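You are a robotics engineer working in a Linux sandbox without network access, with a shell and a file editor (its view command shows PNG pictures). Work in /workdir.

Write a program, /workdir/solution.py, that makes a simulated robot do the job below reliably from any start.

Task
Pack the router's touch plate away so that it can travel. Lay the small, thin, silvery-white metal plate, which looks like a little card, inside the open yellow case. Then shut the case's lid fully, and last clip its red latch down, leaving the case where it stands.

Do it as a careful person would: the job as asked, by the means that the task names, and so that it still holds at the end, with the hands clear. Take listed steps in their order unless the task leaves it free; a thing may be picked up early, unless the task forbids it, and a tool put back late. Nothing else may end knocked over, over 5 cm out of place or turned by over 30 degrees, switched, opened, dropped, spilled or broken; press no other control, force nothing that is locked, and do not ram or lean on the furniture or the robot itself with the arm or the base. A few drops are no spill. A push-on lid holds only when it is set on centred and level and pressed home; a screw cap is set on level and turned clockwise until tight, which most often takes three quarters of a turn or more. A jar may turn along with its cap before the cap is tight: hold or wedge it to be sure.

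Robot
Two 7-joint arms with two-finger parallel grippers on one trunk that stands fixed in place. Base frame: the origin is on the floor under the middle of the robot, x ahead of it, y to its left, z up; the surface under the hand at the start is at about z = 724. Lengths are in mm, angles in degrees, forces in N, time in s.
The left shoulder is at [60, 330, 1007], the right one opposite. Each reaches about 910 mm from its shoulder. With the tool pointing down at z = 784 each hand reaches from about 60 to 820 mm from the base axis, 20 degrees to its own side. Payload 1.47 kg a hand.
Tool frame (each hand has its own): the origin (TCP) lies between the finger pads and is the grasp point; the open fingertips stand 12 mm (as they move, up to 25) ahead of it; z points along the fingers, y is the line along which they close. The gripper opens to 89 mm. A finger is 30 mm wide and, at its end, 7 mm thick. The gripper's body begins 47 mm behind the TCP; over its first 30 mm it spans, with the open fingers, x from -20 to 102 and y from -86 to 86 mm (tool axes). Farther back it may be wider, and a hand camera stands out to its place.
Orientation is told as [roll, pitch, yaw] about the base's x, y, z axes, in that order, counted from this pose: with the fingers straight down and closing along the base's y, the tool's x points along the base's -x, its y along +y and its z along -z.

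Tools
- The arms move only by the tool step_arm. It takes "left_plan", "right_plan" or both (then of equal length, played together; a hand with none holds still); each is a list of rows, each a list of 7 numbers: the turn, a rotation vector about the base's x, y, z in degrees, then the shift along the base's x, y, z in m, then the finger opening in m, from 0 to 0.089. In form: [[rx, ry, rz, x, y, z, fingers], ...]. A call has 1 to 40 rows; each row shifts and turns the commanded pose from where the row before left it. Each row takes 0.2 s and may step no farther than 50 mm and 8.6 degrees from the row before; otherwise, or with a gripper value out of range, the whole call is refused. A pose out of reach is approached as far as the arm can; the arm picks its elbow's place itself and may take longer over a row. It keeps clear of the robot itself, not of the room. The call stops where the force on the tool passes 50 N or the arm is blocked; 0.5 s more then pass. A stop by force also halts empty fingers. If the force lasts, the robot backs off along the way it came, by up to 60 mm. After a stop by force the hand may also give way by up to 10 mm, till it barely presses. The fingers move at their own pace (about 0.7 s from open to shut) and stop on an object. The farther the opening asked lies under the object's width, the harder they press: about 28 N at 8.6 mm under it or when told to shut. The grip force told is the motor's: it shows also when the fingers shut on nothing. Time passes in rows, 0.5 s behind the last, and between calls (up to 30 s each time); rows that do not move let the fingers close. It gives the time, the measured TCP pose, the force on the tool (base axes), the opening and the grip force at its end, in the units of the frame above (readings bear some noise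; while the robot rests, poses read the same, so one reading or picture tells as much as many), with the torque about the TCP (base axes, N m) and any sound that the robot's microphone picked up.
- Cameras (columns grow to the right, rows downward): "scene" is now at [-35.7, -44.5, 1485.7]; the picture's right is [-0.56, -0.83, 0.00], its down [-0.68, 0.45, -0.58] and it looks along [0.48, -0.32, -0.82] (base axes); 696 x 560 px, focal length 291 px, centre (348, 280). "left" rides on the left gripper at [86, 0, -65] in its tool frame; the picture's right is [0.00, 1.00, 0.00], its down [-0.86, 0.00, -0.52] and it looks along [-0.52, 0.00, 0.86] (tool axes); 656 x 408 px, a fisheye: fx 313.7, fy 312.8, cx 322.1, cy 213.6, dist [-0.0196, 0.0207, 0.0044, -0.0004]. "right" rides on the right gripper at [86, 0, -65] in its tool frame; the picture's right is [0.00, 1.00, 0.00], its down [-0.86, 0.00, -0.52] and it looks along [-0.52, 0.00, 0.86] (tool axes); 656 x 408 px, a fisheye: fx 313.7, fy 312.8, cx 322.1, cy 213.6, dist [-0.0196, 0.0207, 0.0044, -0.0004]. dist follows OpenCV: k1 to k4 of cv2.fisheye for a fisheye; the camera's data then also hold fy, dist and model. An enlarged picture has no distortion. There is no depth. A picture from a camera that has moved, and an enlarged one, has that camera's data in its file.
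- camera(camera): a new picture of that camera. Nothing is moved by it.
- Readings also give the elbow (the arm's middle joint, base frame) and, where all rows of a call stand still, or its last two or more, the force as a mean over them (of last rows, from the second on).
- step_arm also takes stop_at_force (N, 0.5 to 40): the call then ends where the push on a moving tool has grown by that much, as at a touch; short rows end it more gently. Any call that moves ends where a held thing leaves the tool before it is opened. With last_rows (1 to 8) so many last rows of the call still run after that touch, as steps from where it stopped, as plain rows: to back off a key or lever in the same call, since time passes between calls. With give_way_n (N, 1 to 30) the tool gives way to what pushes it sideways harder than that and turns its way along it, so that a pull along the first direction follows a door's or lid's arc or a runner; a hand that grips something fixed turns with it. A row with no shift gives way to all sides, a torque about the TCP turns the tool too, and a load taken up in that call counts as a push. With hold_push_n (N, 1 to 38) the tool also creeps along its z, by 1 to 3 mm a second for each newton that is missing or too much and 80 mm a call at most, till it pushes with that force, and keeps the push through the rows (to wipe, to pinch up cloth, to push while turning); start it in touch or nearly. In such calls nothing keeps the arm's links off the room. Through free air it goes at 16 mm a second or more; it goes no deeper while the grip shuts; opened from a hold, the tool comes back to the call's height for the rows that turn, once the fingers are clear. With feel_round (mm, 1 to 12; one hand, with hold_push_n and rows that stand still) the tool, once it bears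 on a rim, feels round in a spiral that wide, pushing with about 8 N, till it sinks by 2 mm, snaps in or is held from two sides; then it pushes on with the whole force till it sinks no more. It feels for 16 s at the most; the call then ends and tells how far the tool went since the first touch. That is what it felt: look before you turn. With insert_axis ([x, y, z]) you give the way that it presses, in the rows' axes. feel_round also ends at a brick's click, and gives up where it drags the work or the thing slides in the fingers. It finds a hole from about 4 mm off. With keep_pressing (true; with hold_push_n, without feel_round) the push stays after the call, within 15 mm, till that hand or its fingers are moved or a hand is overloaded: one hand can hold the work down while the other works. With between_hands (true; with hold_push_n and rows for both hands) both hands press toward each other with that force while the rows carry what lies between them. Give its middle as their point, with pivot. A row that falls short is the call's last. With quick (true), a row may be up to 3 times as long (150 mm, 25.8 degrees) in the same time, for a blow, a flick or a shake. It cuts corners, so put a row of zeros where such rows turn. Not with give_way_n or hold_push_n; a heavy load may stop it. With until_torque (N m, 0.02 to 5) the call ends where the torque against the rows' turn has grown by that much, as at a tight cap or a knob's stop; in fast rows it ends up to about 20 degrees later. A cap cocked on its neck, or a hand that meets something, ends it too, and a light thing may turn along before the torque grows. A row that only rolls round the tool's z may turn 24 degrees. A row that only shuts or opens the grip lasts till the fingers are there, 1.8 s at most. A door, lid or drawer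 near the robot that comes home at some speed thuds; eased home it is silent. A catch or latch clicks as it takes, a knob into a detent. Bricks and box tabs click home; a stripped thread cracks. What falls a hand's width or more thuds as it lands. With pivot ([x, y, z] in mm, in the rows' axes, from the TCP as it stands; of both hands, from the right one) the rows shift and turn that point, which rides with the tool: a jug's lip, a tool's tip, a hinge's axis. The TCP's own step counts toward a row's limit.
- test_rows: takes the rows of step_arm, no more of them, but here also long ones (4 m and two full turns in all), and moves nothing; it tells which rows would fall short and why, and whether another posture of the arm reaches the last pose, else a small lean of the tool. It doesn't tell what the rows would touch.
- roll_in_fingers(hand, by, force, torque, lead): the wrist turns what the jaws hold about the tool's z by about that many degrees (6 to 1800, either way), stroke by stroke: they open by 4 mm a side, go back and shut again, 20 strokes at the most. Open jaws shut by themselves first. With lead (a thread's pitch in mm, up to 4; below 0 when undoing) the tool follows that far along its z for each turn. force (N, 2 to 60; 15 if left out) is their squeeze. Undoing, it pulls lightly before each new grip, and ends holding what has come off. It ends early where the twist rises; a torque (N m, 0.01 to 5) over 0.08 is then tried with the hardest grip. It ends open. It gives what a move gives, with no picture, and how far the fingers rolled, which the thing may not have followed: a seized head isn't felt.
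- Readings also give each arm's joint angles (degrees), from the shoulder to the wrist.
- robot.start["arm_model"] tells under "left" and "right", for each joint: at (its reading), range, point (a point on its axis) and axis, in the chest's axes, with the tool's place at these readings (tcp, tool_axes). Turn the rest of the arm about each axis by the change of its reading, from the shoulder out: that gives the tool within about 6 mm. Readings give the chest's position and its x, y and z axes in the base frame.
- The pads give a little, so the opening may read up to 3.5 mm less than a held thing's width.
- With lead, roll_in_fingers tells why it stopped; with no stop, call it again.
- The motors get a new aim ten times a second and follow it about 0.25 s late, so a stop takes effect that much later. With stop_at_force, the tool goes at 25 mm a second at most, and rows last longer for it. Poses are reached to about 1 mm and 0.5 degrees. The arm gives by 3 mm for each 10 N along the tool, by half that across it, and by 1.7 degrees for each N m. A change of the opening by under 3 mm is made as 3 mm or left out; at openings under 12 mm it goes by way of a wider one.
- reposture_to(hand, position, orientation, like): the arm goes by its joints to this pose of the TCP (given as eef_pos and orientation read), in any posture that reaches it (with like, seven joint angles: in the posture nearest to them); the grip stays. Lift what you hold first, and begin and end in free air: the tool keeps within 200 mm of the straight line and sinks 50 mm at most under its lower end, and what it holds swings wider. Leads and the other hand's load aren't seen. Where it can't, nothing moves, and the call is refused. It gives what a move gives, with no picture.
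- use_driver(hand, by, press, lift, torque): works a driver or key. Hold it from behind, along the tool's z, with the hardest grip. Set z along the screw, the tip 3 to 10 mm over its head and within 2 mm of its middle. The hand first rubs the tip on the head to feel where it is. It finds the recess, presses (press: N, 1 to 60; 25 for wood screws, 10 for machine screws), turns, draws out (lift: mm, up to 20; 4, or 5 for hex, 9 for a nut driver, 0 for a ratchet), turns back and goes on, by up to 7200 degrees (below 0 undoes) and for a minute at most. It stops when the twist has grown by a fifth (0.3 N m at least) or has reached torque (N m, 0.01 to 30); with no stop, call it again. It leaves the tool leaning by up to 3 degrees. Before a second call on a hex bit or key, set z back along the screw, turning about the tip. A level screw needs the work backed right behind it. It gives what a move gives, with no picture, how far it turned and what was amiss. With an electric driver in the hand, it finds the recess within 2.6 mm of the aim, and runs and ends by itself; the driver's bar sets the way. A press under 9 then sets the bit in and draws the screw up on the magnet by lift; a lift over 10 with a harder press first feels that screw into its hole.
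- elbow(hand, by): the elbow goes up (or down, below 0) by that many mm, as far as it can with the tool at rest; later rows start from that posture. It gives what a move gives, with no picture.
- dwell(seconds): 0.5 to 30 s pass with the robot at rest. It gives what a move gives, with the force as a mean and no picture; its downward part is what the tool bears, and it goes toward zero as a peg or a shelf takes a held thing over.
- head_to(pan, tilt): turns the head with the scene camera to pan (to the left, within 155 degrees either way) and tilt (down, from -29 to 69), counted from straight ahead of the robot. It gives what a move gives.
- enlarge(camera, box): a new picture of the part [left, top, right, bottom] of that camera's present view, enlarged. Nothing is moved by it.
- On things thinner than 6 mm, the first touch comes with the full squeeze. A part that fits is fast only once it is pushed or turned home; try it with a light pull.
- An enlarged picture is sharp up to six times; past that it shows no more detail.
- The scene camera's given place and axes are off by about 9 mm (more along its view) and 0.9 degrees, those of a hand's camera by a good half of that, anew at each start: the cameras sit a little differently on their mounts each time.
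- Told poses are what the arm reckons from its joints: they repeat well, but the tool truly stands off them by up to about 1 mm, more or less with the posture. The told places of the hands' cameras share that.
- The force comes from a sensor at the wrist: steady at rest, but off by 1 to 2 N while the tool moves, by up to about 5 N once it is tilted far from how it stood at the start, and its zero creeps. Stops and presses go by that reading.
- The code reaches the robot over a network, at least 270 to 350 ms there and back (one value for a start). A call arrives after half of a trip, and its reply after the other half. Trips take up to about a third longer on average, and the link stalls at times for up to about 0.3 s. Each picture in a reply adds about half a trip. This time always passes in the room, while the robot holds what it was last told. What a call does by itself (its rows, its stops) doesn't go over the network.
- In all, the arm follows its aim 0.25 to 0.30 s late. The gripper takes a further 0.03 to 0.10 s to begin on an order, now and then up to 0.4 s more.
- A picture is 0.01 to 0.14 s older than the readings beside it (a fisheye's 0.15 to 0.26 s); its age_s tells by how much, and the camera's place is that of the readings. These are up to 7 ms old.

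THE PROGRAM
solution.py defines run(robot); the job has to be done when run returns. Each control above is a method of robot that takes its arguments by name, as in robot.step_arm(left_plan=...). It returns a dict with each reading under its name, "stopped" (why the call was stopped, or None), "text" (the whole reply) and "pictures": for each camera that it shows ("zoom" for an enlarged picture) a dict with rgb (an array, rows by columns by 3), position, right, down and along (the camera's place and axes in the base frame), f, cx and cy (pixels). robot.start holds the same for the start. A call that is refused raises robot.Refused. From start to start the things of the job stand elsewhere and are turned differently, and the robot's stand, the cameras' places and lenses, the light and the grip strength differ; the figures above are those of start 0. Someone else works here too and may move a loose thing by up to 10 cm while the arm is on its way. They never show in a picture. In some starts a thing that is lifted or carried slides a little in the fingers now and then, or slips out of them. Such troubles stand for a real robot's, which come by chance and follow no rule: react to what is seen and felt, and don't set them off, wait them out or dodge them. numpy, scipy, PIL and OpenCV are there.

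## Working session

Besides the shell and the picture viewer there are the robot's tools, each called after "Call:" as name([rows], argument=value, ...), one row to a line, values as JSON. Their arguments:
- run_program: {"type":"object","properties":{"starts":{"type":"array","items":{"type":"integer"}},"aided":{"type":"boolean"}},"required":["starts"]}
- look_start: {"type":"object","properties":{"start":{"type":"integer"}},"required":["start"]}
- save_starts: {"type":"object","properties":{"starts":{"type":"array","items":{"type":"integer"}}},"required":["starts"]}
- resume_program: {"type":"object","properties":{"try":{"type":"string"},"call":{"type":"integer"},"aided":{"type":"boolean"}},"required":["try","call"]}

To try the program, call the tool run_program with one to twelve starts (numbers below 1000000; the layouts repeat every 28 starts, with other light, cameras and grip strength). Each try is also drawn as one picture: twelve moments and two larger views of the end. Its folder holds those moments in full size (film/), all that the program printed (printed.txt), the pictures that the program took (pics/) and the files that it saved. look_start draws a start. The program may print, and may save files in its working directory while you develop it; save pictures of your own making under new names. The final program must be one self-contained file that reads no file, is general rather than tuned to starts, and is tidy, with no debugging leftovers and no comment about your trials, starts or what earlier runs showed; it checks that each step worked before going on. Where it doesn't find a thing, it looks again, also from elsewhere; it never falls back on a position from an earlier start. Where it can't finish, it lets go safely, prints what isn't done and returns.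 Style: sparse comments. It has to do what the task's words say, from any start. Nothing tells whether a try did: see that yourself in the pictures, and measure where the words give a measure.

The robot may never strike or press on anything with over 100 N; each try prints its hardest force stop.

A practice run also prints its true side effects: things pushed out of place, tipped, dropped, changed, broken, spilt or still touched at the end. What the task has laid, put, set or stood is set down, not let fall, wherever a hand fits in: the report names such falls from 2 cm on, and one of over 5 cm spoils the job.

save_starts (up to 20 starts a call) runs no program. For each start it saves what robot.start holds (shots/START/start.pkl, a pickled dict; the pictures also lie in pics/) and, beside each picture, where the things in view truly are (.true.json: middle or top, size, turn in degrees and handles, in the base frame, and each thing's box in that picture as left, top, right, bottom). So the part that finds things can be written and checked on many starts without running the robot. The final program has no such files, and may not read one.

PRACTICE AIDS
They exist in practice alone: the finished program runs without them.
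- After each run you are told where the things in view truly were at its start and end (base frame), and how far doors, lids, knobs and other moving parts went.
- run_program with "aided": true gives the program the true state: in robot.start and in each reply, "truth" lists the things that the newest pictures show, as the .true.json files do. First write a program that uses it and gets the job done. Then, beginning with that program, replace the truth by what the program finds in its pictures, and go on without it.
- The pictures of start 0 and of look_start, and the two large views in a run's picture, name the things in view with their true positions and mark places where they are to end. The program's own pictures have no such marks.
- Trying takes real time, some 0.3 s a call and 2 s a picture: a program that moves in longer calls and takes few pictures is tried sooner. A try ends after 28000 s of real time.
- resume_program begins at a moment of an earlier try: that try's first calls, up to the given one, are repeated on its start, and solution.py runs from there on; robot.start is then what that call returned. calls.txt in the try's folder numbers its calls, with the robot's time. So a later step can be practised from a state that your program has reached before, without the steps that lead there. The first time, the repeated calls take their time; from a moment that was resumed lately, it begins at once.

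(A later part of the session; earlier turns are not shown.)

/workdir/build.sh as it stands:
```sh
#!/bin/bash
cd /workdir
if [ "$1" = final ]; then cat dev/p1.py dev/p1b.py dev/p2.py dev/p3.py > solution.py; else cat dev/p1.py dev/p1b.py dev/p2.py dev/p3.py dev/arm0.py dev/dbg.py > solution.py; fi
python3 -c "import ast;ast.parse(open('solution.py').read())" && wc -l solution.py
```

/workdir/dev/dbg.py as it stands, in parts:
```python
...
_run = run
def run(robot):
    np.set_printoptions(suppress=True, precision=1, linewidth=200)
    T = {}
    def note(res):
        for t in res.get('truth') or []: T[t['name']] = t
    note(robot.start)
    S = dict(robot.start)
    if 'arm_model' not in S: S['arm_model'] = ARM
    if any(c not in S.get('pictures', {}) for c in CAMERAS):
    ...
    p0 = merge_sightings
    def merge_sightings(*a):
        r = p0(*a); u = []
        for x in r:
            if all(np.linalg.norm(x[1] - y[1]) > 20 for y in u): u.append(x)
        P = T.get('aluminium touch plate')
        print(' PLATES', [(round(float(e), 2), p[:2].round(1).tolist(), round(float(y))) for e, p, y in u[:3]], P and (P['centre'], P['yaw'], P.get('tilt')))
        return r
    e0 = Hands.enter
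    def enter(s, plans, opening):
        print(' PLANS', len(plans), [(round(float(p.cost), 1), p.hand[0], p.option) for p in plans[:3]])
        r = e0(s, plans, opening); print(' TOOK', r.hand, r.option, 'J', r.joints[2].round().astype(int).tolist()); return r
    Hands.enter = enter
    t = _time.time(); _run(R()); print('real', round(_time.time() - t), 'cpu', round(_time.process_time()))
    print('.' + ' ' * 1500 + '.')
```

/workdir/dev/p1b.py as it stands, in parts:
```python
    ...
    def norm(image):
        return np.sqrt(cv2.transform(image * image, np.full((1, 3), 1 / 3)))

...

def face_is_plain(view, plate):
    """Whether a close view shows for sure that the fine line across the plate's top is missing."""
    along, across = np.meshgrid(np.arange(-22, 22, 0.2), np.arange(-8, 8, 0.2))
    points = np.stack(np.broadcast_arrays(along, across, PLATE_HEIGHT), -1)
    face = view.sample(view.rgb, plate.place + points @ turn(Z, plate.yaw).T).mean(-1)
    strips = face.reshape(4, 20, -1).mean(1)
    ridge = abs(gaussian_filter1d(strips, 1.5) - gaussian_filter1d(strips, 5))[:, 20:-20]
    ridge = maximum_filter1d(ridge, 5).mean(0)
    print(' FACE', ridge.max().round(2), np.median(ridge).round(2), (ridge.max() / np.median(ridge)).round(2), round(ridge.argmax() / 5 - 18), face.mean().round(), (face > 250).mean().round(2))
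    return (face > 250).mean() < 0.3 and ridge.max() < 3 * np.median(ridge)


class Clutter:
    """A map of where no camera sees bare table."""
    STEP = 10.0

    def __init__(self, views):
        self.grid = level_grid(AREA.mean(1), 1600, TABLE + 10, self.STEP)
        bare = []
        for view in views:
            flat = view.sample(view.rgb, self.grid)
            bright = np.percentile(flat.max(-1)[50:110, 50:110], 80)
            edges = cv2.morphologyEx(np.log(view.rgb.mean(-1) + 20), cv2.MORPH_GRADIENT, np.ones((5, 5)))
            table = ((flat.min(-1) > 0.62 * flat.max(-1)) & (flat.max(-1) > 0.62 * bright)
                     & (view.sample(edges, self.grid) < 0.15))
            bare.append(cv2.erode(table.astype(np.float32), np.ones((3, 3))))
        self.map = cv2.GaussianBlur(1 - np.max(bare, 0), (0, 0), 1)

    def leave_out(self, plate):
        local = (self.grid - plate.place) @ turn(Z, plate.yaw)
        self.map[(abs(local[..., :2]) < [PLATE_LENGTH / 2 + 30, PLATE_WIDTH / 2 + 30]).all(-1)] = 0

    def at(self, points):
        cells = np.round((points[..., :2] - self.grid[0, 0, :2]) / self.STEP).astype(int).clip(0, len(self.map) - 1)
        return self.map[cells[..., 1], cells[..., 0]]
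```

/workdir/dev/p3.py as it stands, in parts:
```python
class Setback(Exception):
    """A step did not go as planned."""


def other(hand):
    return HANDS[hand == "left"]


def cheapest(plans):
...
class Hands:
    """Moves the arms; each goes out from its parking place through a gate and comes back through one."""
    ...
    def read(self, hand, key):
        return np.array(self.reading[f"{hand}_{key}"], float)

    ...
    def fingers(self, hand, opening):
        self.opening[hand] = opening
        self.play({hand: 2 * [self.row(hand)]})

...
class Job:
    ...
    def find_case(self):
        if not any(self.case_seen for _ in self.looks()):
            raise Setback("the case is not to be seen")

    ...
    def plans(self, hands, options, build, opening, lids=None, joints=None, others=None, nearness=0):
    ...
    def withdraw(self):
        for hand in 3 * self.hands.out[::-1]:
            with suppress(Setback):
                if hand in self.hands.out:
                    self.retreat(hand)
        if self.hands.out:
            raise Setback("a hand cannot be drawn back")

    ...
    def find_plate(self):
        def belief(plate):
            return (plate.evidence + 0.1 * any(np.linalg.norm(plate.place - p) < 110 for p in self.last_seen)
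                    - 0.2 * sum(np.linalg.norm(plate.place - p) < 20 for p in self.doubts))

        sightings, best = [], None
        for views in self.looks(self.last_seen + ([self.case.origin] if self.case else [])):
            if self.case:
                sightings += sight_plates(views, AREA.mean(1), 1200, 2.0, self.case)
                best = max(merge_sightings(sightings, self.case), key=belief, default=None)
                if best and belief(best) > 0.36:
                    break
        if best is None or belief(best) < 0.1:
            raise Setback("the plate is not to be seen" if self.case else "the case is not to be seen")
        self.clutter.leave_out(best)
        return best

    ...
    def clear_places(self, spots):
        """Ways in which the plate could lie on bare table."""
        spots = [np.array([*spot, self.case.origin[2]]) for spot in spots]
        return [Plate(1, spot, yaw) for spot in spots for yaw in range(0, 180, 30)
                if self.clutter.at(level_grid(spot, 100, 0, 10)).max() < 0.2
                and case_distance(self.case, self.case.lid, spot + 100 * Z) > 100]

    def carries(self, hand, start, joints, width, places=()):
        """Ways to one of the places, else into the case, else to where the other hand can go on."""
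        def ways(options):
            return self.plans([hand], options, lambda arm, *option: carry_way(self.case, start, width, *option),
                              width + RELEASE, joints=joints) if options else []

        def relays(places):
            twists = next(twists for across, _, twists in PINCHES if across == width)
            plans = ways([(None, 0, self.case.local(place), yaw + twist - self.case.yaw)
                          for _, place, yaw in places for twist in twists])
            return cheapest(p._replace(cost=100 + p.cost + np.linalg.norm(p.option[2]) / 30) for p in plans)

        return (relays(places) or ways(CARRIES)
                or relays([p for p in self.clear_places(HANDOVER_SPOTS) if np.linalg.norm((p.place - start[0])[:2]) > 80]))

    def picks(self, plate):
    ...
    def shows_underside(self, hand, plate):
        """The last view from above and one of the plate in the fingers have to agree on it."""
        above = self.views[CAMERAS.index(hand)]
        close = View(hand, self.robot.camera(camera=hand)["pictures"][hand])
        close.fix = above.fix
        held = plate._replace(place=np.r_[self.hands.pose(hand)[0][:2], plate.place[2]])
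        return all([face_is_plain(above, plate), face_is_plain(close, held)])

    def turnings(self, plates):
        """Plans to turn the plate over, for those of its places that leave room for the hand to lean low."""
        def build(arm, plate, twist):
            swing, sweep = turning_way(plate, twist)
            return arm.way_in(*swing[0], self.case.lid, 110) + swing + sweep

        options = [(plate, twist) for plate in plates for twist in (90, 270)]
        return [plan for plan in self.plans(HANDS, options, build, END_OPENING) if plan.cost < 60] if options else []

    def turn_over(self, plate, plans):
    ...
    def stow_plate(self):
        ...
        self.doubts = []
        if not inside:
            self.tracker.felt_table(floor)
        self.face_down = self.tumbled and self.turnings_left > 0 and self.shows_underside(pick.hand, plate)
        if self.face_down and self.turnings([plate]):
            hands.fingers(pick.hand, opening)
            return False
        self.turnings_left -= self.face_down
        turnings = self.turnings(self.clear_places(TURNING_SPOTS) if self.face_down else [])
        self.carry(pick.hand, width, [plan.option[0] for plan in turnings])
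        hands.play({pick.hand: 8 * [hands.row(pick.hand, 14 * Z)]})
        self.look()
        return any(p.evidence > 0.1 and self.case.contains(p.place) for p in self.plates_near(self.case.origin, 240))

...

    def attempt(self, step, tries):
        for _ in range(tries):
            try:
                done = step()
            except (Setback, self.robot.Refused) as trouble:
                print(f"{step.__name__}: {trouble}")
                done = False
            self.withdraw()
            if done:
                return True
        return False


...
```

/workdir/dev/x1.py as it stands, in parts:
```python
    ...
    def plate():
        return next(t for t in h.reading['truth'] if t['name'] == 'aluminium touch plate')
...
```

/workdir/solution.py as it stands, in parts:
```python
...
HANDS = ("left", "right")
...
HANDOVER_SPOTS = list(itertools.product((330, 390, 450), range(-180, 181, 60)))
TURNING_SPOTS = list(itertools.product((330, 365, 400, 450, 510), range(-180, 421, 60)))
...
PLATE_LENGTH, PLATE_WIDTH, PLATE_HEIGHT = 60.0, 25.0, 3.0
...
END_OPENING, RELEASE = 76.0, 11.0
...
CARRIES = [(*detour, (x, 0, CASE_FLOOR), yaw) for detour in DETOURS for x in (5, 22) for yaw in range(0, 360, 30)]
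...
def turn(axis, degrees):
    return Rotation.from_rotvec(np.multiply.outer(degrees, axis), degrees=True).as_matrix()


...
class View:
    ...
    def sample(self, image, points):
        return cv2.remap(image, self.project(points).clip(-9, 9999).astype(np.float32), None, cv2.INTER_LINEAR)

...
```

```bash
cd /workdir; for s in 18 27; do echo == $s; grep -n -B14 -A3 "missed the plate" runs/029_start$s/printed.txt | cut -c1-330; done
```

```text
== 18
115- PLANS 1 [(58.9, 'l', (Plate(evidence=np.float64(0.7848160266876221), place=array([324.5, 363.5, 723.9]), yaw=np.float64(0.0)), 90))]
116-   t=332 repo l p=[279.1, 307.7, 1074.1] F=[0.3, -0.4, 0.0] w=88.8 J=[4, -51, 1, 139, 1, 92, -85]   
117-   t=336 step l p=[324.7, 303.9, 837.8] F=[-0.4, -0.3, -0.2] w=76.0 J=[-3, -18, 31, 159, -25, 54, -47]   
118- TOOK left (Plate(evidence=np.float64(0.7848160266876221), place=array([324.5, 363.5, 723.9]), yaw=np.float64(0.0)), 90) J [23, -16, 4, 158, -33, 58, -41]
119- LOOK True [305.4 -13.   74.2 105.  723.9] sd [0.7 0.7 0.2 0.3] err [1.4 0.  0.2 0. ] 2.6s
120- PLATES [(0.32, [320.0, 366.5], 0), (0.03, [422.0, 356.0], 68), (0.02, [453.5, 482.0], 92)] ([324.0, 366.0, 725.0], -180.0, 180)
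121-   t=346 step l p=[319.3, 364.9, 790.1] F=[-0.2, -0.4, -0.2] w=76.0 J=[-14, -12, 26, 165, -41, 41, -42]   
122- LOOK True [305.4 -13.   74.2 105.1 723.9] sd [0.7 0.7 0.2 0.3] err [ 1.4 -0.   0.2  0.1] 2.6s
123- PLATES [(0.26, [320.0, 366.5], 0), (0.05, [423.5, 354.5], 76), (0.02, [201.5, 491.0], 4)] ([324.0, 366.0, 725.0], -180.0, 180)
124-   t=354 step l p=[320.6, 364.7, 757.2] F=[-0.3, -0.4, -0.1] w=76.0 J=[-17, -2, 27, 163, -54, 38, -31]   | case [304.0, -13.0, 728.0] 74.0 tilt 0 lid 105.0 latch 80.0 plate [375.0, 323.0, 725.0] -179.0 180
125-   t=355 step l p=[320.2, 364.7, 752.3] F=[-0.2, -0.3, -0.2] w=76.0 J=[-17, 0, 27, 163, -57, 39, -28]   
126-   t=358 step l p=[320.3, 364.7, 746.3] F=[-0.4, -0.2, 0.4] w=76.0 J=[-17, 2, 27, 162, -59, 39, -26] STOP stopped in row the force on the tool changed by as much as w  
127-   t=362 step l p=[320.6, 361.8, 751.5] F=[0.4, 0.1, 5.2] w=48.0 J=[-16, 0, 27, 162, -57, 39, -28]   
128-   t=364 step l p=[320.3, 361.7, 751.6] F=[-0.2, -0.3, -0.3] w=76.0 J=[-16, 0, 27, 162, -56, 39, -28]   
129:stow_plate: the fingers missed the plate
130-   t=366 step l p=[319.7, 324.4, 808.6] F=[-0.1, -0.1, -0.4] w=76.0 J=[-7, -14, 30, 162, -31, 47, -44]   
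131-   t=370 step l p=[280.0, 325.2, 1074.8] F=[0.1, -0.2, -0.3] w=76.0 J=[3, -51, -1, 139, -1, 92, -88]   
132-   t=374 repo l p=[216.2, 485.5, 1074.0] F=[0.2, -0.4, 0.0] w=76.0 J=[-45, -51, 0, 139, 0, 92, 75]   
== 27
94- PLANS 1 [(52.1, 'l', (Plate(evidence=np.float64(1.0897818803787231), place=array([324.8,  65.5, 724.7]), yaw=np.float64(150.4876404057575)), 270))]
95-   t=269 repo l p=[190.8, 153.2, 1074.1] F=[-0.2, 0.1, 0.2] w=88.7 J=[52, -51, 1, 139, 0, 92, -67]   
96-   t=273 step l p=[295.9, 13.6, 838.9] F=[-0.9, 0.3, 0.4] w=76.0 J=[48, 12, 19, 126, -31, 67, -33]   
97- TOOK left (Plate(evidence=np.float64(1.0897818803787231), place=array([324.8,  65.5, 724.7]), yaw=np.float64(150.4876404057575)), 270) J [64, 11, 2, 127, -28, 66, -36]
98- LOOK True [ 467.7 -118.8  111.   104.3  724.7] sd [0.7 0.8 0.2 0.3] err [ 0.7 -0.8 -0.  -0.7] 2.0s
99- PLATES [(1.2, [323.5, 61.3], 148), (0.1, [200.3, 184.0], 84), (0.03, [462.8, 38.5], 92)] ([324.0, 63.0, 725.0], 150.0, 0)
100-   t=281 step l p=[323.0, 60.1, 791.3] F=[-1.0, 0.5, 0.6] w=76.0 J=[44, 13, 16, 135, -39, 56, -33]   
101- LOOK True [ 467.8 -119.   111.   104.3  724.7] sd [0.7 0.8 0.3 0.3] err [ 0.8 -1.  -0.  -0.7] 3.5s
102- PLATES [(0.65, [322.1, 59.9], 148), (0.02, [227.5, 52.3], 84), (0.01, [445.0, 46.3], 84)] ([324.0, 63.0, 725.0], 150.0, 0)
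103-   t=290 step l p=[321.3, 59.4, 758.6] F=[-1.1, 0.5, 0.3] w=76.0 J=[45, 18, 15, 134, -42, 53, -29]   | case [467.0, -118.0, 728.0] 111.0 tilt 0 lid 105.0 latch 80.0 plate [366.0, 134.0, 725.0] 147.0 0
104-   t=291 step l p=[321.8, 59.1, 753.6] F=[-1.0, 0.7, 0.4] w=76.0 J=[47, 19, 12, 134, -42, 52, -29]   
105-   t=294 step l p=[321.9, 59.1, 746.3] F=[-1.2, 0.5, 0.8] w=76.0 J=[47, 20, 12, 134, -43, 51, -28] STOP stopped in row the force on the tool changed by as much as w  
106-   t=297 step l p=[320.4, 56.4, 751.9] F=[-1.3, 0.6, 5.2] w=47.1 J=[47, 19, 12, 134, -42, 52, -28]   
107-   t=299 step l p=[320.2, 56.5, 752.0] F=[-0.9, 0.6, 0.5] w=76.4 J=[47, 20, 12, 134, -42, 52, -28]   
108:stow_plate: the fingers missed the plate
109-   t=301 step l p=[300.5, 25.9, 810.2] F=[-1.2, 0.6, 0.4] w=76.4 J=[49, 13, 16, 130, -34, 61, -33]   
110-   t=305 step l p=[196.7, 157.2, 1073.4] F=[-0.2, 0.0, -0.1] w=76.4 J=[52, -51, 0, 139, 0, 92, -70]   
111-   t=309 repo l p=[216.0, 485.7, 1073.7] F=[0.0, -0.1, 0.2] w=76.4 J=[-45, -51, 0, 139, 0, 92, 75]   
```

```bash
cd /workdir; python3 - <<'E'
p='dev/p1b.py'; s=open(p).read()
a=s.index('def face_is_plain'); b=s.index('class Clutter')
s=s[:a]+'''def line_contrast(view, plate):
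    """How clearly a close view shows the fine line that only the plate's top bears; 0 where glare hides it."""
    along, across = np.meshgrid(np.arange(-22, 22, 0.2), np.arange(-8, 8, 0.2))
    points = np.stack(np.broadcast_arrays(along, across, PLATE_HEIGHT), -1)
    face = view.sample(view.rgb, plate.place + points @ turn(Z, plate.yaw).T).mean(-1)
    strips = face.reshape(4, 20, -1).mean(1)
    ridge = abs(gaussian_filter1d(strips, 1.5) - gaussian_filter1d(strips, 5))[:, 20:-20]
    ridge = maximum_filter1d(ridge, 5).mean(0)
    return ridge.max() / (np.median(ridge) + 1e-6) if (face > 250).mean() < 0.3 else 0


'''+s[b:]
open(p,'w').write(s)

p='dev/p3.py'; s=open(p).read()
s=s.replace('''        """The last view from above and one of the plate in the fingers have to agree on it."""
''','''        """Judged from the last view from above and one of the plate in the fingers."""
''')
s=s.replace('''        return all([face_is_plain(above, plate), face_is_plain(close, held)])
''','''        return 0 < max(line_contrast(above, plate), line_contrast(close, held)) < 2.6
''')
s=s.replace('''    def turnings(self, plates):
''','''    def turnings(self, plates, limit=72):
''')
s=s.replace('''        return [plan for plan in self.plans(HANDS, options, build, END_OPENING) if plan.cost < 60] if options else []
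''','''        return [p for p in self.plans(HANDS, options, build, END_OPENING) if p.cost < limit] if options else []
''')
s=s.replace('''self.turnings(self.clear_places(TURNING_SPOTS) if self.face_down else [])''','''self.turnings(self.clear_places(TURNING_SPOTS) if self.face_down else [], 60)''')
s=s.replace('''        return (relays(places) or ways(CARRIES)
                or relays([p for p in self.clear_places(HANDOVER_SPOTS) if np.linalg.norm((p.place - start[0])[:2]) > 80]))
''','''        elsewhere = [spot for spot in HANDOVER_SPOTS if np.linalg.norm(start[0][:2] - spot) > 80]
        return relays(places) or ways(CARRIES) or relays(self.clear_places(elsewhere))
''')
open(p,'w').write(s)
E
./build.sh final; awk 'length>120 {print FILENAME": "FNR": "length}' solution.py; python3 -m pyflakes solution.py 2>&1 | head; grep -n "turnings\b\|turnings(" dev/p3.py; cat dev/t_flip.py | head -50
```

```text
1140 solution.py
python3.13: No module named pyflakes
360:    def turnings(self, plates, limit=72):
390:        turnings = self.turnings([plate] if self.face_down else [])
391:        if turnings:
392:            self.turn_over(plate, turnings)
419:        if self.face_down and self.turnings([plate]):
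423:        turnings = self.turnings(self.clear_places(TURNING_SPOTS) if self.face_down else [], 60)
424:        self.carry(pick.hand, width, [plan.option[0] for plan in turnings])
import sys,glob
exec(open('/workdir/dev/t_in.py').read().split("if __name__")[0])
def realsetup(s):
    job=setup(s); ds=sorted(d for d in glob.glob('runs/0*_*') if int(d.split('start')[1])%28==s and '019'<=d[5:8]<='025' and d[5:8]!='024')
    if ds: job.clutter=Clutter([View(c,viz.loadpic(sorted(glob.glob(f'{ds[-1]}/pics/*_{c}.png'))[1])) for c in CAMERAS])
    return job
def go(s):
    job=realsetup(s); t=time.time()
    def build(arm, plate, twist):
        swing, sweep = turning_way(plate, twist)
        return arm.way_in(*swing[0], 105, 110) + swing + sweep
    T=viz.shot(s)[1]['aluminium touch plate']; job.clutter.leave_out(Plate(1,np.array(T['centre']),T['yaw'])); pl=job.clear_places(TURNING_SPOTS); p=job.plans(HANDS,[(q,t) for q in pl for t in (90,270)],build,76) if pl else []
    al=[Plate(1,np.array([x,y,724.]),yaw) for x in (300,340,380,420,460) for y in range(-240,241,60) for yaw in range(0,180,30)]
    p2=p[:1]
    im=cv2.cvtColor((255-200*job.clutter.map[30:130,45:115]).astype(np.uint8),cv2.COLOR_GRAY2BGR); im=cv2.resize(im,None,fx=2,fy=2,interpolation=0)
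    px=lambda q:tuple(((q[:2]-job.clutter.grid[30,45,:2])/5).astype(int).tolist())
    for q in pl: cv2.circle(im,px(q.place),3,(255,0,0),1)
    for q in p2:
        if q.cost<60: cv2.circle(im,px(q.option[0].place),1,(0,0,255),2)
    cv2.circle(im,px(job.case.origin),12,(0,200,255),2)
    im=np.ascontiguousarray(im.transpose(1,0,2)[::-1,::-1]); cv2.putText(im,str(s),(2,12),0,0.45,(0,255,0),1)
    return f'{s}: {len(pl)} '+' '.join(f'{q.cost:.0f}' for q in p[:6:2])+(f' {p[0].hand[0]}{p[0].option[0].place[:2]}' if p else ''),im
if __name__=='__main__':
    r=Pool(7).map(go,range(28)); print('; '.join(a for a,_ in r)); ims=[b for _,b in r]+2*[0*r[0][1]]
    cv2.imwrite('tmp/a.png',np.vstack([np.hstack(ims[i:i+6]) for i in range(0,30,6)]))
```

```bash
cd /workdir; python3 - <<'E'
p='dev/p3.py'; s=open(p).read()
s=s.replace('''    """A step did not go as planned."""

''','''    """A step did not go as planned."""


class NotFound(Setback):
    """A search from all sides has failed."""

''',1)
s=s.replace('raise Setback("the case is not to be seen")','raise NotFound("the case is not to be seen")')
s=s.replace('raise Setback("the plate is not to be seen" if','raise NotFound("the plate is not to be seen" if')
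old=s[s.index('    def attempt(self, step, tries):'):s.index('def run(robot):')]
new='''    def attempt(self, step, tries, searches=4):
        done = False
        while tries and searches and not done:
            tries -= 1
            try:
                done = step()
            except (Setback, self.robot.Refused) as trouble:
                print(f"{step.__name__}: {trouble}")
                searches -= isinstance(trouble, NotFound)
            self.withdraw()
        return done


'''
s=s.replace(old,new)
open(p,'w').write(s)
s=open('dev/dbg.py').read()
if 'line_contrast' not in s:
    s=s.replace("    e0 = Hands.enter\n","""    global line_contrast
    l0 = line_contrast
    def line_contrast(*a):
        r = l0(*a); print(' FACE', round(float(r), 2)); return r
    e0 = Hands.enter
""")
    open('dev/dbg.py','w').write(s)
E
grep -n "class NotFound" -B4 -A6 dev/p3.py; ./build.sh
```

```text
3-class Setback(Exception):
4-    """A step did not go as planned."""
5-
6-
7:class NotFound(Setback):
8-    """A search from all sides has failed."""
9-
10-
11-def other(hand):
12-    return HANDS[hand == "left"]
13-
1214 solution.py
```

Call:
run_program(starts=[1007,1003,68,69,70,71,72,73,74,75,76,77], aided=true)

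```text
start 1007: the program ran to its end; ended at 280 s after 112 calls; force stops 0; side effects: none; picture: runs/030_start1007/film.png
truly, at the start (base frame, mm): aluminium touch plate middle [348.0, -108.0, 725.0], turned -96.0 degrees; yellow case top [467.0, -118.0, 728.0], turned 111.0 degrees; tool case lid middle [513.0, -238.0, 853.0], turned to 105.0 degrees (shut 0.0, open 105.0); red case latch middle [515.0, -245.0, 956.0], turned to 80.0 degrees (shut 0.0, open 80.0); blast gate middle [447.0, -710.0, 1152.0], slid to 0.0 (shut 0.0, open 68.0); orange-ringed surfacing router bit middle [495.0, 160.0, 755.0], turned 180.0 degrees; green-ringed dovetail router bit middle [495.0, 190.0, 757.0], turned 180.0 degrees; yellow tool case middle [466.0, -115.0, 755.0], turned 111.0 degrees
truly, at the end (base frame, mm): tool case lid middle [467.0, -119.0, 820.0], turned to -0.0 degrees (shut 0.0, open 105.0); red case latch middle [437.0, -41.0, 778.0], turned to 0.0 degrees (shut 0.0, open 80.0); blast gate middle [447.0, -710.0, 1152.0], slid to 0.0 (shut 0.0, open 68.0); Z minus button middle [520.0, 500.0, 782.0], slid to -0.0 (shut 0.0, open 3.0); Probe button middle [520.0, 458.0, 782.0], slid to -0.0 (shut 0.0, open 3.0); Reset button middle [520.0, 422.0, 782.0], slid to -0.0 (shut 0.0, open 3.0); Y minus button middle [520.0, 565.0, 782.0], slid to -0.0 (shut 0.0, open 3.0); extractor switch middle [288.0, -595.0, 665.0], slid to -0.0 (shut 0.0, open 30.0); Park button middle [548.0, 458.0, 782.0], slid to -0.0 (shut 0.0, open 3.0); program dial middle [536.0, 374.0, 788.0], turned to 0.0 degrees (shut 0.0, open 180.0); X plus button middle [548.0, 536.0, 782.0], slid to -0.0 (shut 0.0, open 3.0); Hold button middle [548.0, 422.0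, 782.0], slid to -0.0 (shut 0.0, open 3.0)
truly, parts that move: tool case lid turns from 0 (shut) to 105 (open) degrees: 105 at the start, -0 to 105 on the way, -0 at the end; red case latch turns from 0 (shut) to 80 (open) degrees: 80 at the start, 0 to 80 on the way, 0 at the end; blast gate slides from 0 (shut) to 68 (open) mm: 0 at the start, 0 to 0 on the way, 0 at the end; Z minus button slides from 0 (shut) to 3 (open) mm: -0 at the start, -0 to -0 on the way, -0 at the end; Probe button slides from 0 (shut) to 3 (open) mm: -0 at the start, -0 to -0 on the way, -0 at the end; Reset button slides from 0 (shut) to 3 (open) mm: -0 at the start, -0 to -0 on the way, -0 at the end; Y minus button slides from 0 (shut) to 3 (open) mm: -0 at the start, -0 to -0 on the way, -0 at the end; Park button slides from 0 (shut) to 3 (open) mm: -0 at the start, -0 to -0 on the way, -0 at the end
, 123, 36, 49, 46]   | case [466.0, -116.0, 728.0] 111.0 tilt 0 lid -0.0 latch 0.0 plate [462.0, -109.0, 729.0] -98.0 0
   t=261 step l p=[418.2, 7.1, 849.5] F=[-0.4, 0.3, 0.7] w=0.0 J=[39, 6, 2, 136, 16, 26, 138]   
   t=265 step l p=[222.5, 181.8, 1073.4] F=[0.1, -0.1, 0.2] w=0.0 J=[38, -52, 2, 140, 2, 92, 151]   
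   t=268 repo l p=[215.4, 485.4, 1073.9] F=[-0.1, 0.1, 0.3] w=0.0 J=[-45, -51, 0, 139, 0, 92, 75]   
   t=270 step l p=[215.3, 485.4, 1073.8] F=[-0.1, 0.1, 0.1] w=88.8 J=[-45, -52, 0, 139, 0, 92, 75]   
   t=272 step r p=[517.3, -247.1, 840.5] F=[-0.3, 1.6, -2.3] w=0.0 J=[11, 16, -10, 120, 31, 58, 49]   
   t=276 step r p=[276.1, -291.4, 1073.5] F=[0.5, 0.3, -0.4] w=0.0 J=[10, -52, 0, 139, 0, 92, 79]   
   t=278 repo r p=[214.6, -485.8, 1074.0] F=[-0.1, 0.9, -0.4] w=0.0 J=[-45, -51, 0, 139, 0, 92, 75]   
   t=280 step r p=[215.0, -485.6, 1074.1] F=[0.0, 0.7, -0.2] w=88.8 J=[-45, -51, 0, 139, 0, 92, 75]   
Done: plate in the case, lid shut, latch clipped.
real 744 cpu 76
.                                                                                                                                                                                                                                                                                                                                                                                                                                                                                                                                                                                                                                                                                                                                                                                                                                                                                                                                                                                                                                                                                                                                                                                                                                                                                                                                                                                                                                                                                                                                                            .

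start 1003: the program ran to its end; ended at 293 s after 116 calls; force stops 0; side effects: none; picture: runs/030_start1003/film.png
truly, at the start (base frame, mm): aluminium touch plate middle [342.0, 47.0, 725.0], turned -88.0 degrees; yellow case top [592.0, -70.0, 728.0], turned -75.0 degrees; tool case lid middle [558.0, 54.0, 853.0], turned to 105.0 degrees (shut 0.0, open 105.0); red case latch middle [557.0, 60.0, 956.0], turned to 80.0 degrees (shut 0.0, open 80.0); blast gate middle [497.0, -460.0, 1152.0], slid to 0.0 (shut 0.0, open 68.0)
truly, at the end (base frame, mm): tool case lid middle [592.0, -69.0, 820.0], turned to -0.0 degrees (shut 0.0, open 105.0); red case latch middle [616.0, -148.0, 778.0], turned to -0.0 degrees (shut 0.0, open 80.0); blast gate middle [497.0, -460.0, 1152.0], slid to 0.0 (shut 0.0, open 68.0); yellow-ringed vee router bit middle [545.0, 500.0, 759.0], turned 180.0 degrees; extractor switch middle [338.0, -345.0, 665.0], slid to -0.0 (shut 0.0, open 30.0)
truly, parts that move: tool case lid turns from 0 (shut) to 105 (open) degrees: 105 at the start, -0 to 105 on the way, -0 at the end; red case latch turns from 0 (shut) to 80 (open) degrees: 80 at the start, -0 to 80 on the way, -0 at the end; blast gate slides from 0 (shut) to 68 (open) mm: 0 at the start, 0 to 0 on the way, 0 at the end; extractor switch slides from 0 (shut) to 30 (open) mm: -0 at the start, -0 to -0 on the way, -0 at the end; pliers handle turns from -14 (shut) to 8 (open) degrees: 0 at the start, 0 to 0 on the way, 0 at the end
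=[24, 33, 0, 108, 44, 37, 97] r p=[625.2, -178.3, 782.3] F=[-0.1, 0.1, 0.0] w=0.0 J=[13, 36, -1, 99, 12, 46, 78]   
   t=274 step r p=[627.6, -188.4, 851.3] F=[0.1, 0.4, -0.7] w=0.0 J=[13, 29, -2, 97, 11, 55, 79]   
   t=278 step r p=[272.6, -275.2, 1073.8] F=[-0.1, 0.1, -0.2] w=0.0 J=[14, -51, 0, 139, 0, 92, 88]   
   t=280 repo r p=[215.0, -485.9, 1074.1] F=[-0.1, 0.4, 0.1] w=0.0 J=[-45, -51, 0, 139, 0, 92, 75]   
   t=282 step r p=[215.1, -485.8, 1074.1] F=[-0.4, 0.3, 0.2] w=88.9 J=[-45, -51, 0, 139, 0, 92, 75]   
   t=284 step l p=[564.3, 68.7, 837.3] F=[0.3, -0.1, -0.3] w=0.0 J=[23, 24, -3, 111, 40, 44, 100]   
   t=289 step l p=[255.7, 228.5, 1073.7] F=[0.5, -0.4, -0.2] w=0.0 J=[24, -51, 2, 139, 2, 92, 134]   
   t=291 repo l p=[215.7, 485.5, 1074.0] F=[0.3, -0.1, -0.1] w=0.0 J=[-45, -51, 0, 139, 0, 92, 75]   
   t=293 step l p=[215.7, 485.4, 1073.8] F=[0.5, -0.3, -0.2] w=88.9 J=[-45, -51, 0, 139, 0, 92, 75]   
Done: plate in the case, lid shut, latch clipped.
real 762 cpu 80
.                                                                                                                                                                                                                                                                                                                                                                                                                                                                                                                                                                                                                                                                                                                                                                                                                                                                                                                                                                                                                                                                                                                                                                                                                                                                                                                                                                                                                                                          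                                                                                                  .

start 68: the program ran to its end; ended at 285 s after 110 calls; force stops 0; side effects: none; picture: runs/030_start68/film.png
truly, at the start (base frame, mm): aluminium touch plate middle [276.0, 66.0, 725.0], turned 111.0 degrees; yellow case top [349.0, -139.0, 728.0], turned 175.0 degrees; tool case lid middle [477.0, -150.0, 853.0], turned to 105.0 degrees (shut 0.0, open 105.0); red case latch middle [484.0, -151.0, 956.0], turned to 80.0 degrees (shut 0.0, open 80.0); stick battery middle [565.0, 115.0, 770.0], turned -90.0 degrees; control box plug middle [600.0, 0.0, 774.0], turned 180.0 degrees; orange-ringed surfacing router bit middle [495.0, 110.0, 755.0], turned 180.0 degrees; green-ringed dovetail router bit middle [495.0, 140.0, 757.0], turned 180.0 degrees; blue-ringed ball router bit middle [495.0, 170.0, 760.0], turned 180.0 degrees; yellow-ringed vee router bit middle [495.0, 200.0, 759.0], turned 180.0 degrees; router plug middle [686.0, 0.0, 774.0], turned 180.0 degrees; red-ringed straight router bit middle [495.0, 230.0, 761.0], turned 180.0 degrees; control box cord middle [576.0, 156.0, 740.0]; beech bit block middle [495.0, 170.0, 739.0], turned 180.0 degrees; emergency stop middle [616.0, 325.0, 800.0], slid to 0.0 (shut 0.0, open 8.0); program dial middle [536.0, 324.0, 788.0], turned to 0.0 degrees (shut 0.0, open 180.0)
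truly, at the end (base frame, mm): tool case lid middle [343.0, -139.0, 820.0], turned to -0.0 degrees (shut 0.0, open 105.0); red case latch middle [260.0, -135.0, 778.0], turned to 0.0 degrees (shut 0.0, open 80.0); Y minus button middle [520.0, 515.0, 782.0], slid to -0.0 (shut 0.0, open 3.0); Z minus button middle [520.0, 450.0, 782.0], slid to -0.0 (shut 0.0, open 3.0); Probe button middle [520.0, 408.0, 782.0], slid to -0.0 (shut 0.0, open 3.0); Reset button middle [520.0, 372.0, 782.0], slid to -0.0 (shut 0.0, open 3.0); X plus button middle [548.0, 486.0, 782.0], slid to -0.0 (shut 0.0, open 3.0); extractor switch middle [288.0, -645.0, 665.0], slid to -0.0 (shut 0.0, open 30.0); X minus button middle [548.0, 544.0, 782.0], slid to -0.0 (shut 0.0, open 3.0); Park button middle [548.0, 408.0, 782.0], slid to -0.0 (shut 0.0, open 3.0)
truly, parts that move: tool case lid turns from 0 (shut) to 105 (open) degrees: 105 at the start, -0 to 105 on the way, -0 at the end; red case latch turns from 0 (shut) to 80 (open) degrees: 80 at the start, 0 to 80 on the way, 0 at the end; emergency stop slides from 0 (shut) to 8 (open) mm: 0 at the start, 0 to 0 on the way, 0 at the end; program dial turns from 0 (shut) to 180 (open) degrees: 0 at the start, 0 to 0 on the way, 0 at the end; Y minus button slides from 0 (shut) to 3 (open) mm: -0 at the start, -0 to -0 on the way, -0 at the end; Z minus button slides from 0 (shut) to 3 (open) mm: -0 at the start, -0 to -0 on the way, -0 at the end; Probe button slides from 0 (shut) to 3 (open) mm: -0 at the start, -0 to -0 on the way, -0 at the end; Reset button slides from 0 (shut) to 3 (open) mm: -0 at the start, -0 to -0 on the way, -0 at the end
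67, -18, 32, -106]   | case [343.0, -139.0, 728.0] 177.0 tilt 0 lid -0.0 latch 0.0 plate [323.0, -138.0, 729.0] -3.0 0
   t=264 step r p=[221.5, -117.5, 850.1] F=[0.2, -0.1, 0.0] w=0.0 J=[53, -26, 8, 162, -10, 49, -111]   
   t=266 step r p=[192.9, -155.3, 1073.9] F=[0.1, 0.0, 0.1] w=0.0 J=[55, -51, -1, 139, -1, 92, -124]   
   t=271 repo r p=[215.2, -486.1, 1074.0] F=[0.0, -0.2, 0.2] w=0.0 J=[-45, -51, 0, 139, 0, 92, 75]   
   t=273 step r p=[215.4, -485.7, 1074.0] F=[0.1, -0.3, 0.1] w=88.8 J=[-45, -51, 0, 139, 0, 92, 75]   
   t=275 step l p=[466.8, -145.8, 846.3] F=[0.5, -0.1, 0.7] w=0.0 J=[45, 48, 1, 65, 10, 78, 40]   
   t=280 step l p=[203.6, 163.3, 1073.0] F=[0.7, 0.2, 0.3] w=0.0 J=[46, -51, 2, 139, 1, 92, 44]   
   t=283 repo l p=[215.3, 485.9, 1074.0] F=[0.2, 0.4, 0.5] w=0.0 J=[-45, -51, 0, 139, 0, 92, 75]   
   t=285 step l p=[215.3, 485.6, 1074.0] F=[0.3, 0.5, 0.8] w=88.8 J=[-45, -51, 0, 139, 0, 92, 75]   
Done: plate in the case, lid shut, latch clipped.
real 761 cpu 80
.                                                                                                                                                                                                                                                                                                                                                                                                                                                                                                                                                                                                                                                                                                                                                                                                                                                                                                                                                                                                                                                                                                                                                                                                                                                                                                                                                                                                                                                          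                                                                                                  .

start 69: the program ran to its end; ended at 288 s after 109 calls; force stops 0; side effects: none; picture: runs/030_start69/film.png
truly, at the start (base frame, mm): aluminium touch plate middle [449.0, -133.0, 725.0], turned -14.0 degrees; yellow case top [624.0, -188.0, 728.0], turned 68.0 degrees; tool case lid middle [576.0, -307.0, 853.0], turned to 105.0 degrees (shut 0.0, open 105.0); red case latch middle [573.0, -313.0, 956.0], turned to 80.0 degrees (shut 0.0, open 80.0); orange-ringed surfacing router bit middle [495.0, 110.0, 755.0], turned 180.0 degrees; control box plug middle [600.0, 0.0, 774.0], turned -180.0 degrees; green-ringed dovetail router bit middle [495.0, 140.0, 757.0], turned 180.0 degrees; stick battery middle [565.0, 115.0, 770.0], turned -90.0 degrees; blue-ringed ball router bit middle [495.0, 170.0, 760.0], turned 180.0 degrees; yellow-ringed vee router bit middle [495.0, 200.0, 759.0], turned 180.0 degrees; beech bit block middle [495.0, 170.0, 739.0], turned -180.0 degrees; red-ringed straight router bit middle [495.0, 230.0, 761.0], turned 180.0 degrees; router plug middle [686.0, 0.0, 774.0], turned -180.0 degrees; control box cord middle [576.0, 156.0, 740.0]; yellow tool case middle [625.0, -185.0, 755.0], turned 68.0 degrees
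truly, at the end (base frame, mm): tool case lid middle [624.0, -186.0, 820.0], turned to -0.0 degrees (shut 0.0, open 105.0); red case latch middle [659.0, -111.0, 778.0], turned to 0.0 degrees (shut 0.0, open 80.0); blast gate middle [447.0, -760.0, 1152.0], slid to 0.0 (shut 0.0, open 68.0); Y minus button middle [520.0, 515.0, 782.0], slid to -0.0 (shut 0.0, open 3.0); Z minus button middle [520.0, 450.0, 782.0], slid to -0.0 (shut 0.0, open 3.0); Probe button middle [520.0, 408.0, 782.0], slid to -0.0 (shut 0.0, open 3.0); Reset button middle [520.0, 372.0, 782.0], slid to -0.0 (shut 0.0, open 3.0); X plus button middle [548.0, 486.0, 782.0], slid to -0.0 (shut 0.0, open 3.0); extractor switch middle [288.0, -645.0, 665.0], slid to -0.0 (shut 0.0, open 30.0); X minus button middle [548.0, 544.0, 782.0], slid to -0.0 (shut 0.0, open 3.0); Park button middle [548.0, 408.0, 782.0], slid to -0.0 (shut 0.0, open 3.0)
truly, parts that move: tool case lid turns from 0 (shut) to 105 (open) degrees: 105 at the start, -0 to 105 on the way, -0 at the end; red case latch turns from 0 (shut) to 80 (open) degrees: 80 at the start, 0 to 80 on the way, 0 at the end; Y minus button slides from 0 (shut) to 3 (open) mm: -0 at the start, -0 to -0 on the way, -0 at the end; Z minus button slides from 0 (shut) to 3 (open) mm: -0 at the start, -0 to -0 on the way, -0 at the end; Probe button slides from 0 (shut) to 3 (open) mm: -0 at the start, -0 to -0 on the way, -0 at the end; Reset button slides from 0 (shut) to 3 (open) mm: -0 at the start, -0 to -0 on the way, -0 at the end; X plus button slides from 0 (shut) to 3 (open) mm: -0 at the start, -0 to -0 on the way, -0 at the end; X minus button slides from 0 (shut) to 3 (open) mm: -0 at the start, -0 to -0 on the way, -0 at the end
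-11, 114, 46, 47, 79]   | case [625.0, -185.0, 728.0] 65.0 tilt 0 lid -0.0 latch 0.0 plate [619.0, -167.0, 729.0] -25.0 0
   t=268 step l p=[663.3, -69.6, 850.0] F=[-0.6, 0.4, -0.3] w=0.0 J=[33, 51, -2, 64, 10, 54, 90]   
   t=274 step l p=[242.7, 208.7, 1074.7] F=[-0.6, 0.1, 0.3] w=0.0 J=[34, -52, 0, 140, 0, 92, 98]   
   t=276 repo l p=[215.8, 485.9, 1074.4] F=[-0.2, 0.2, -0.1] w=0.0 J=[-45, -51, 0, 139, 0, 92, 75]   
   t=278 step l p=[215.5, 485.7, 1073.9] F=[-0.4, 0.1, 0.2] w=88.9 J=[-45, -51, 0, 139, 0, 92, 75]   
   t=280 step r p=[579.3, -317.1, 838.8] F=[0.3, 0.0, 0.0] w=0.0 J=[5, 22, -14, 114, 40, 55, 82]   
   t=284 step r p=[280.6, -324.9, 1074.6] F=[0.6, 0.2, 0.4] w=0.0 J=[3, -51, -1, 139, -1, 92, 120]   
   t=286 repo r p=[214.9, -485.9, 1074.0] F=[0.4, 0.1, 0.0] w=0.0 J=[-45, -51, 0, 139, 0, 92, 75]   
   t=288 step r p=[215.4, -485.7, 1074.2] F=[0.4, 0.1, 0.2] w=88.9 J=[-45, -51, 0, 139, 0, 92, 75]   
Done: plate in the case, lid shut, latch clipped.
real 742 cpu 79
.                                                                                                                                                                                                                                                                                                                                                                                                                                                                                                                                                                                                                                                                                                                                                                                                                                                                                                                                                                                                                                                                                                                                                                                                                                                                                                                                                                                                                                                          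                                                                                                  .

start 70: the program ran to its end; ended at 387 s after 151 calls; force stops 0; side effects: none; picture: runs/030_start70/film.png
truly, at the start (base frame, mm): aluminium touch plate middle [408.0, 85.0, 725.0], turned -179.0 degrees; yellow case top [554.0, -179.0, 728.0], turned -86.0 degrees; tool case lid middle [545.0, -51.0, 853.0], turned to 105.0 degrees (shut 0.0, open 105.0); red case latch middle [544.0, -44.0, 956.0], turned to 80.0 degrees (shut 0.0, open 80.0); yellow tool case middle [554.0, -182.0, 755.0], turned -86.0 degrees
truly, at the end (base frame, mm): tool case lid middle [555.0, -182.0, 820.0], turned to -0.0 degrees (shut 0.0, open 105.0); red case latch middle [562.0, -264.0, 778.0], turned to 0.0 degrees (shut 0.0, open 80.0); blast gate middle [497.0, -710.0, 1152.0], slid to 0.0 (shut 0.0, open 68.0); extractor switch middle [338.0, -595.0, 665.0], slid to -0.0 (shut 0.0, open 30.0)
truly, parts that move: tool case lid turns from 0 (shut) to 105 (open) degrees: 105 at the start, -0 to 105 on the way, -0 at the end; red case latch turns from 0 (shut) to 80 (open) degrees: 80 at the start, 0 to 80 on the way, 0 at the end; blast gate slides from 0 (shut) to 68 (open) mm: 0 at the start, 0 to 0 on the way, 0 at the end; extractor switch slides from 0 (shut) to 30 (open) mm: -0 at the start, -0 to -0 on the way, -0 at the end; program dial turns from 0 (shut) to 180 (open) degrees: 0 at the start, 0 to 0 on the way, 0 at the end; Reset button slides from 0 (shut) to 3 (open) mm: -0 at the start, -0 to -0 on the way, -0 at the end; pliers handle turns from -14 (shut) to 8 (open) degrees: 0 at the start, 0 to 0 on the way, 0 at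 the end
 120, 13, 38, 77]   | case [555.0, -182.0, 728.0] -85.0 tilt 0 lid -0.0 latch 0.0 plate [557.0, -189.0, 729.0] -145.0 0
   t=368 step r p=[565.9, -304.2, 850.8] F=[0.0, 0.2, -0.3] w=0.0 J=[1, 16, -1, 117, 11, 48, 78]   
   t=372 step r p=[279.2, -318.6, 1074.0] F=[0.0, 0.6, 0.0] w=0.0 J=[1, -52, 1, 139, 1, 92, 87]   
   t=374 repo r p=[214.9, -485.8, 1074.0] F=[0.3, 0.3, 0.3] w=0.0 J=[-45, -51, 0, 139, 0, 92, 75]   
   t=376 step r p=[215.2, -486.1, 1074.1] F=[0.2, 0.5, 0.3] w=88.8 J=[-45, -51, 0, 139, 0, 92, 75]   
   t=378 step l p=[529.5, -70.3, 847.4] F=[-0.3, -0.5, -0.3] w=0.0 J=[37, 28, 4, 104, -6, 36, 138]   
   t=382 step l p=[226.3, 186.4, 1073.2] F=[0.1, -0.6, -0.1] w=0.0 J=[36, -52, 3, 140, 2, 92, 132]   
   t=385 repo l p=[215.0, 485.9, 1074.0] F=[-0.1, -0.6, 0.2] w=0.0 J=[-45, -51, 0, 139, 0, 92, 75]   
   t=387 step l p=[215.3, 485.6, 1074.0] F=[0.0, -0.5, 0.1] w=88.8 J=[-45, -52, 0, 139, 0, 92, 75]   
Done: plate in the case, lid shut, latch clipped.
real 989 cpu 121
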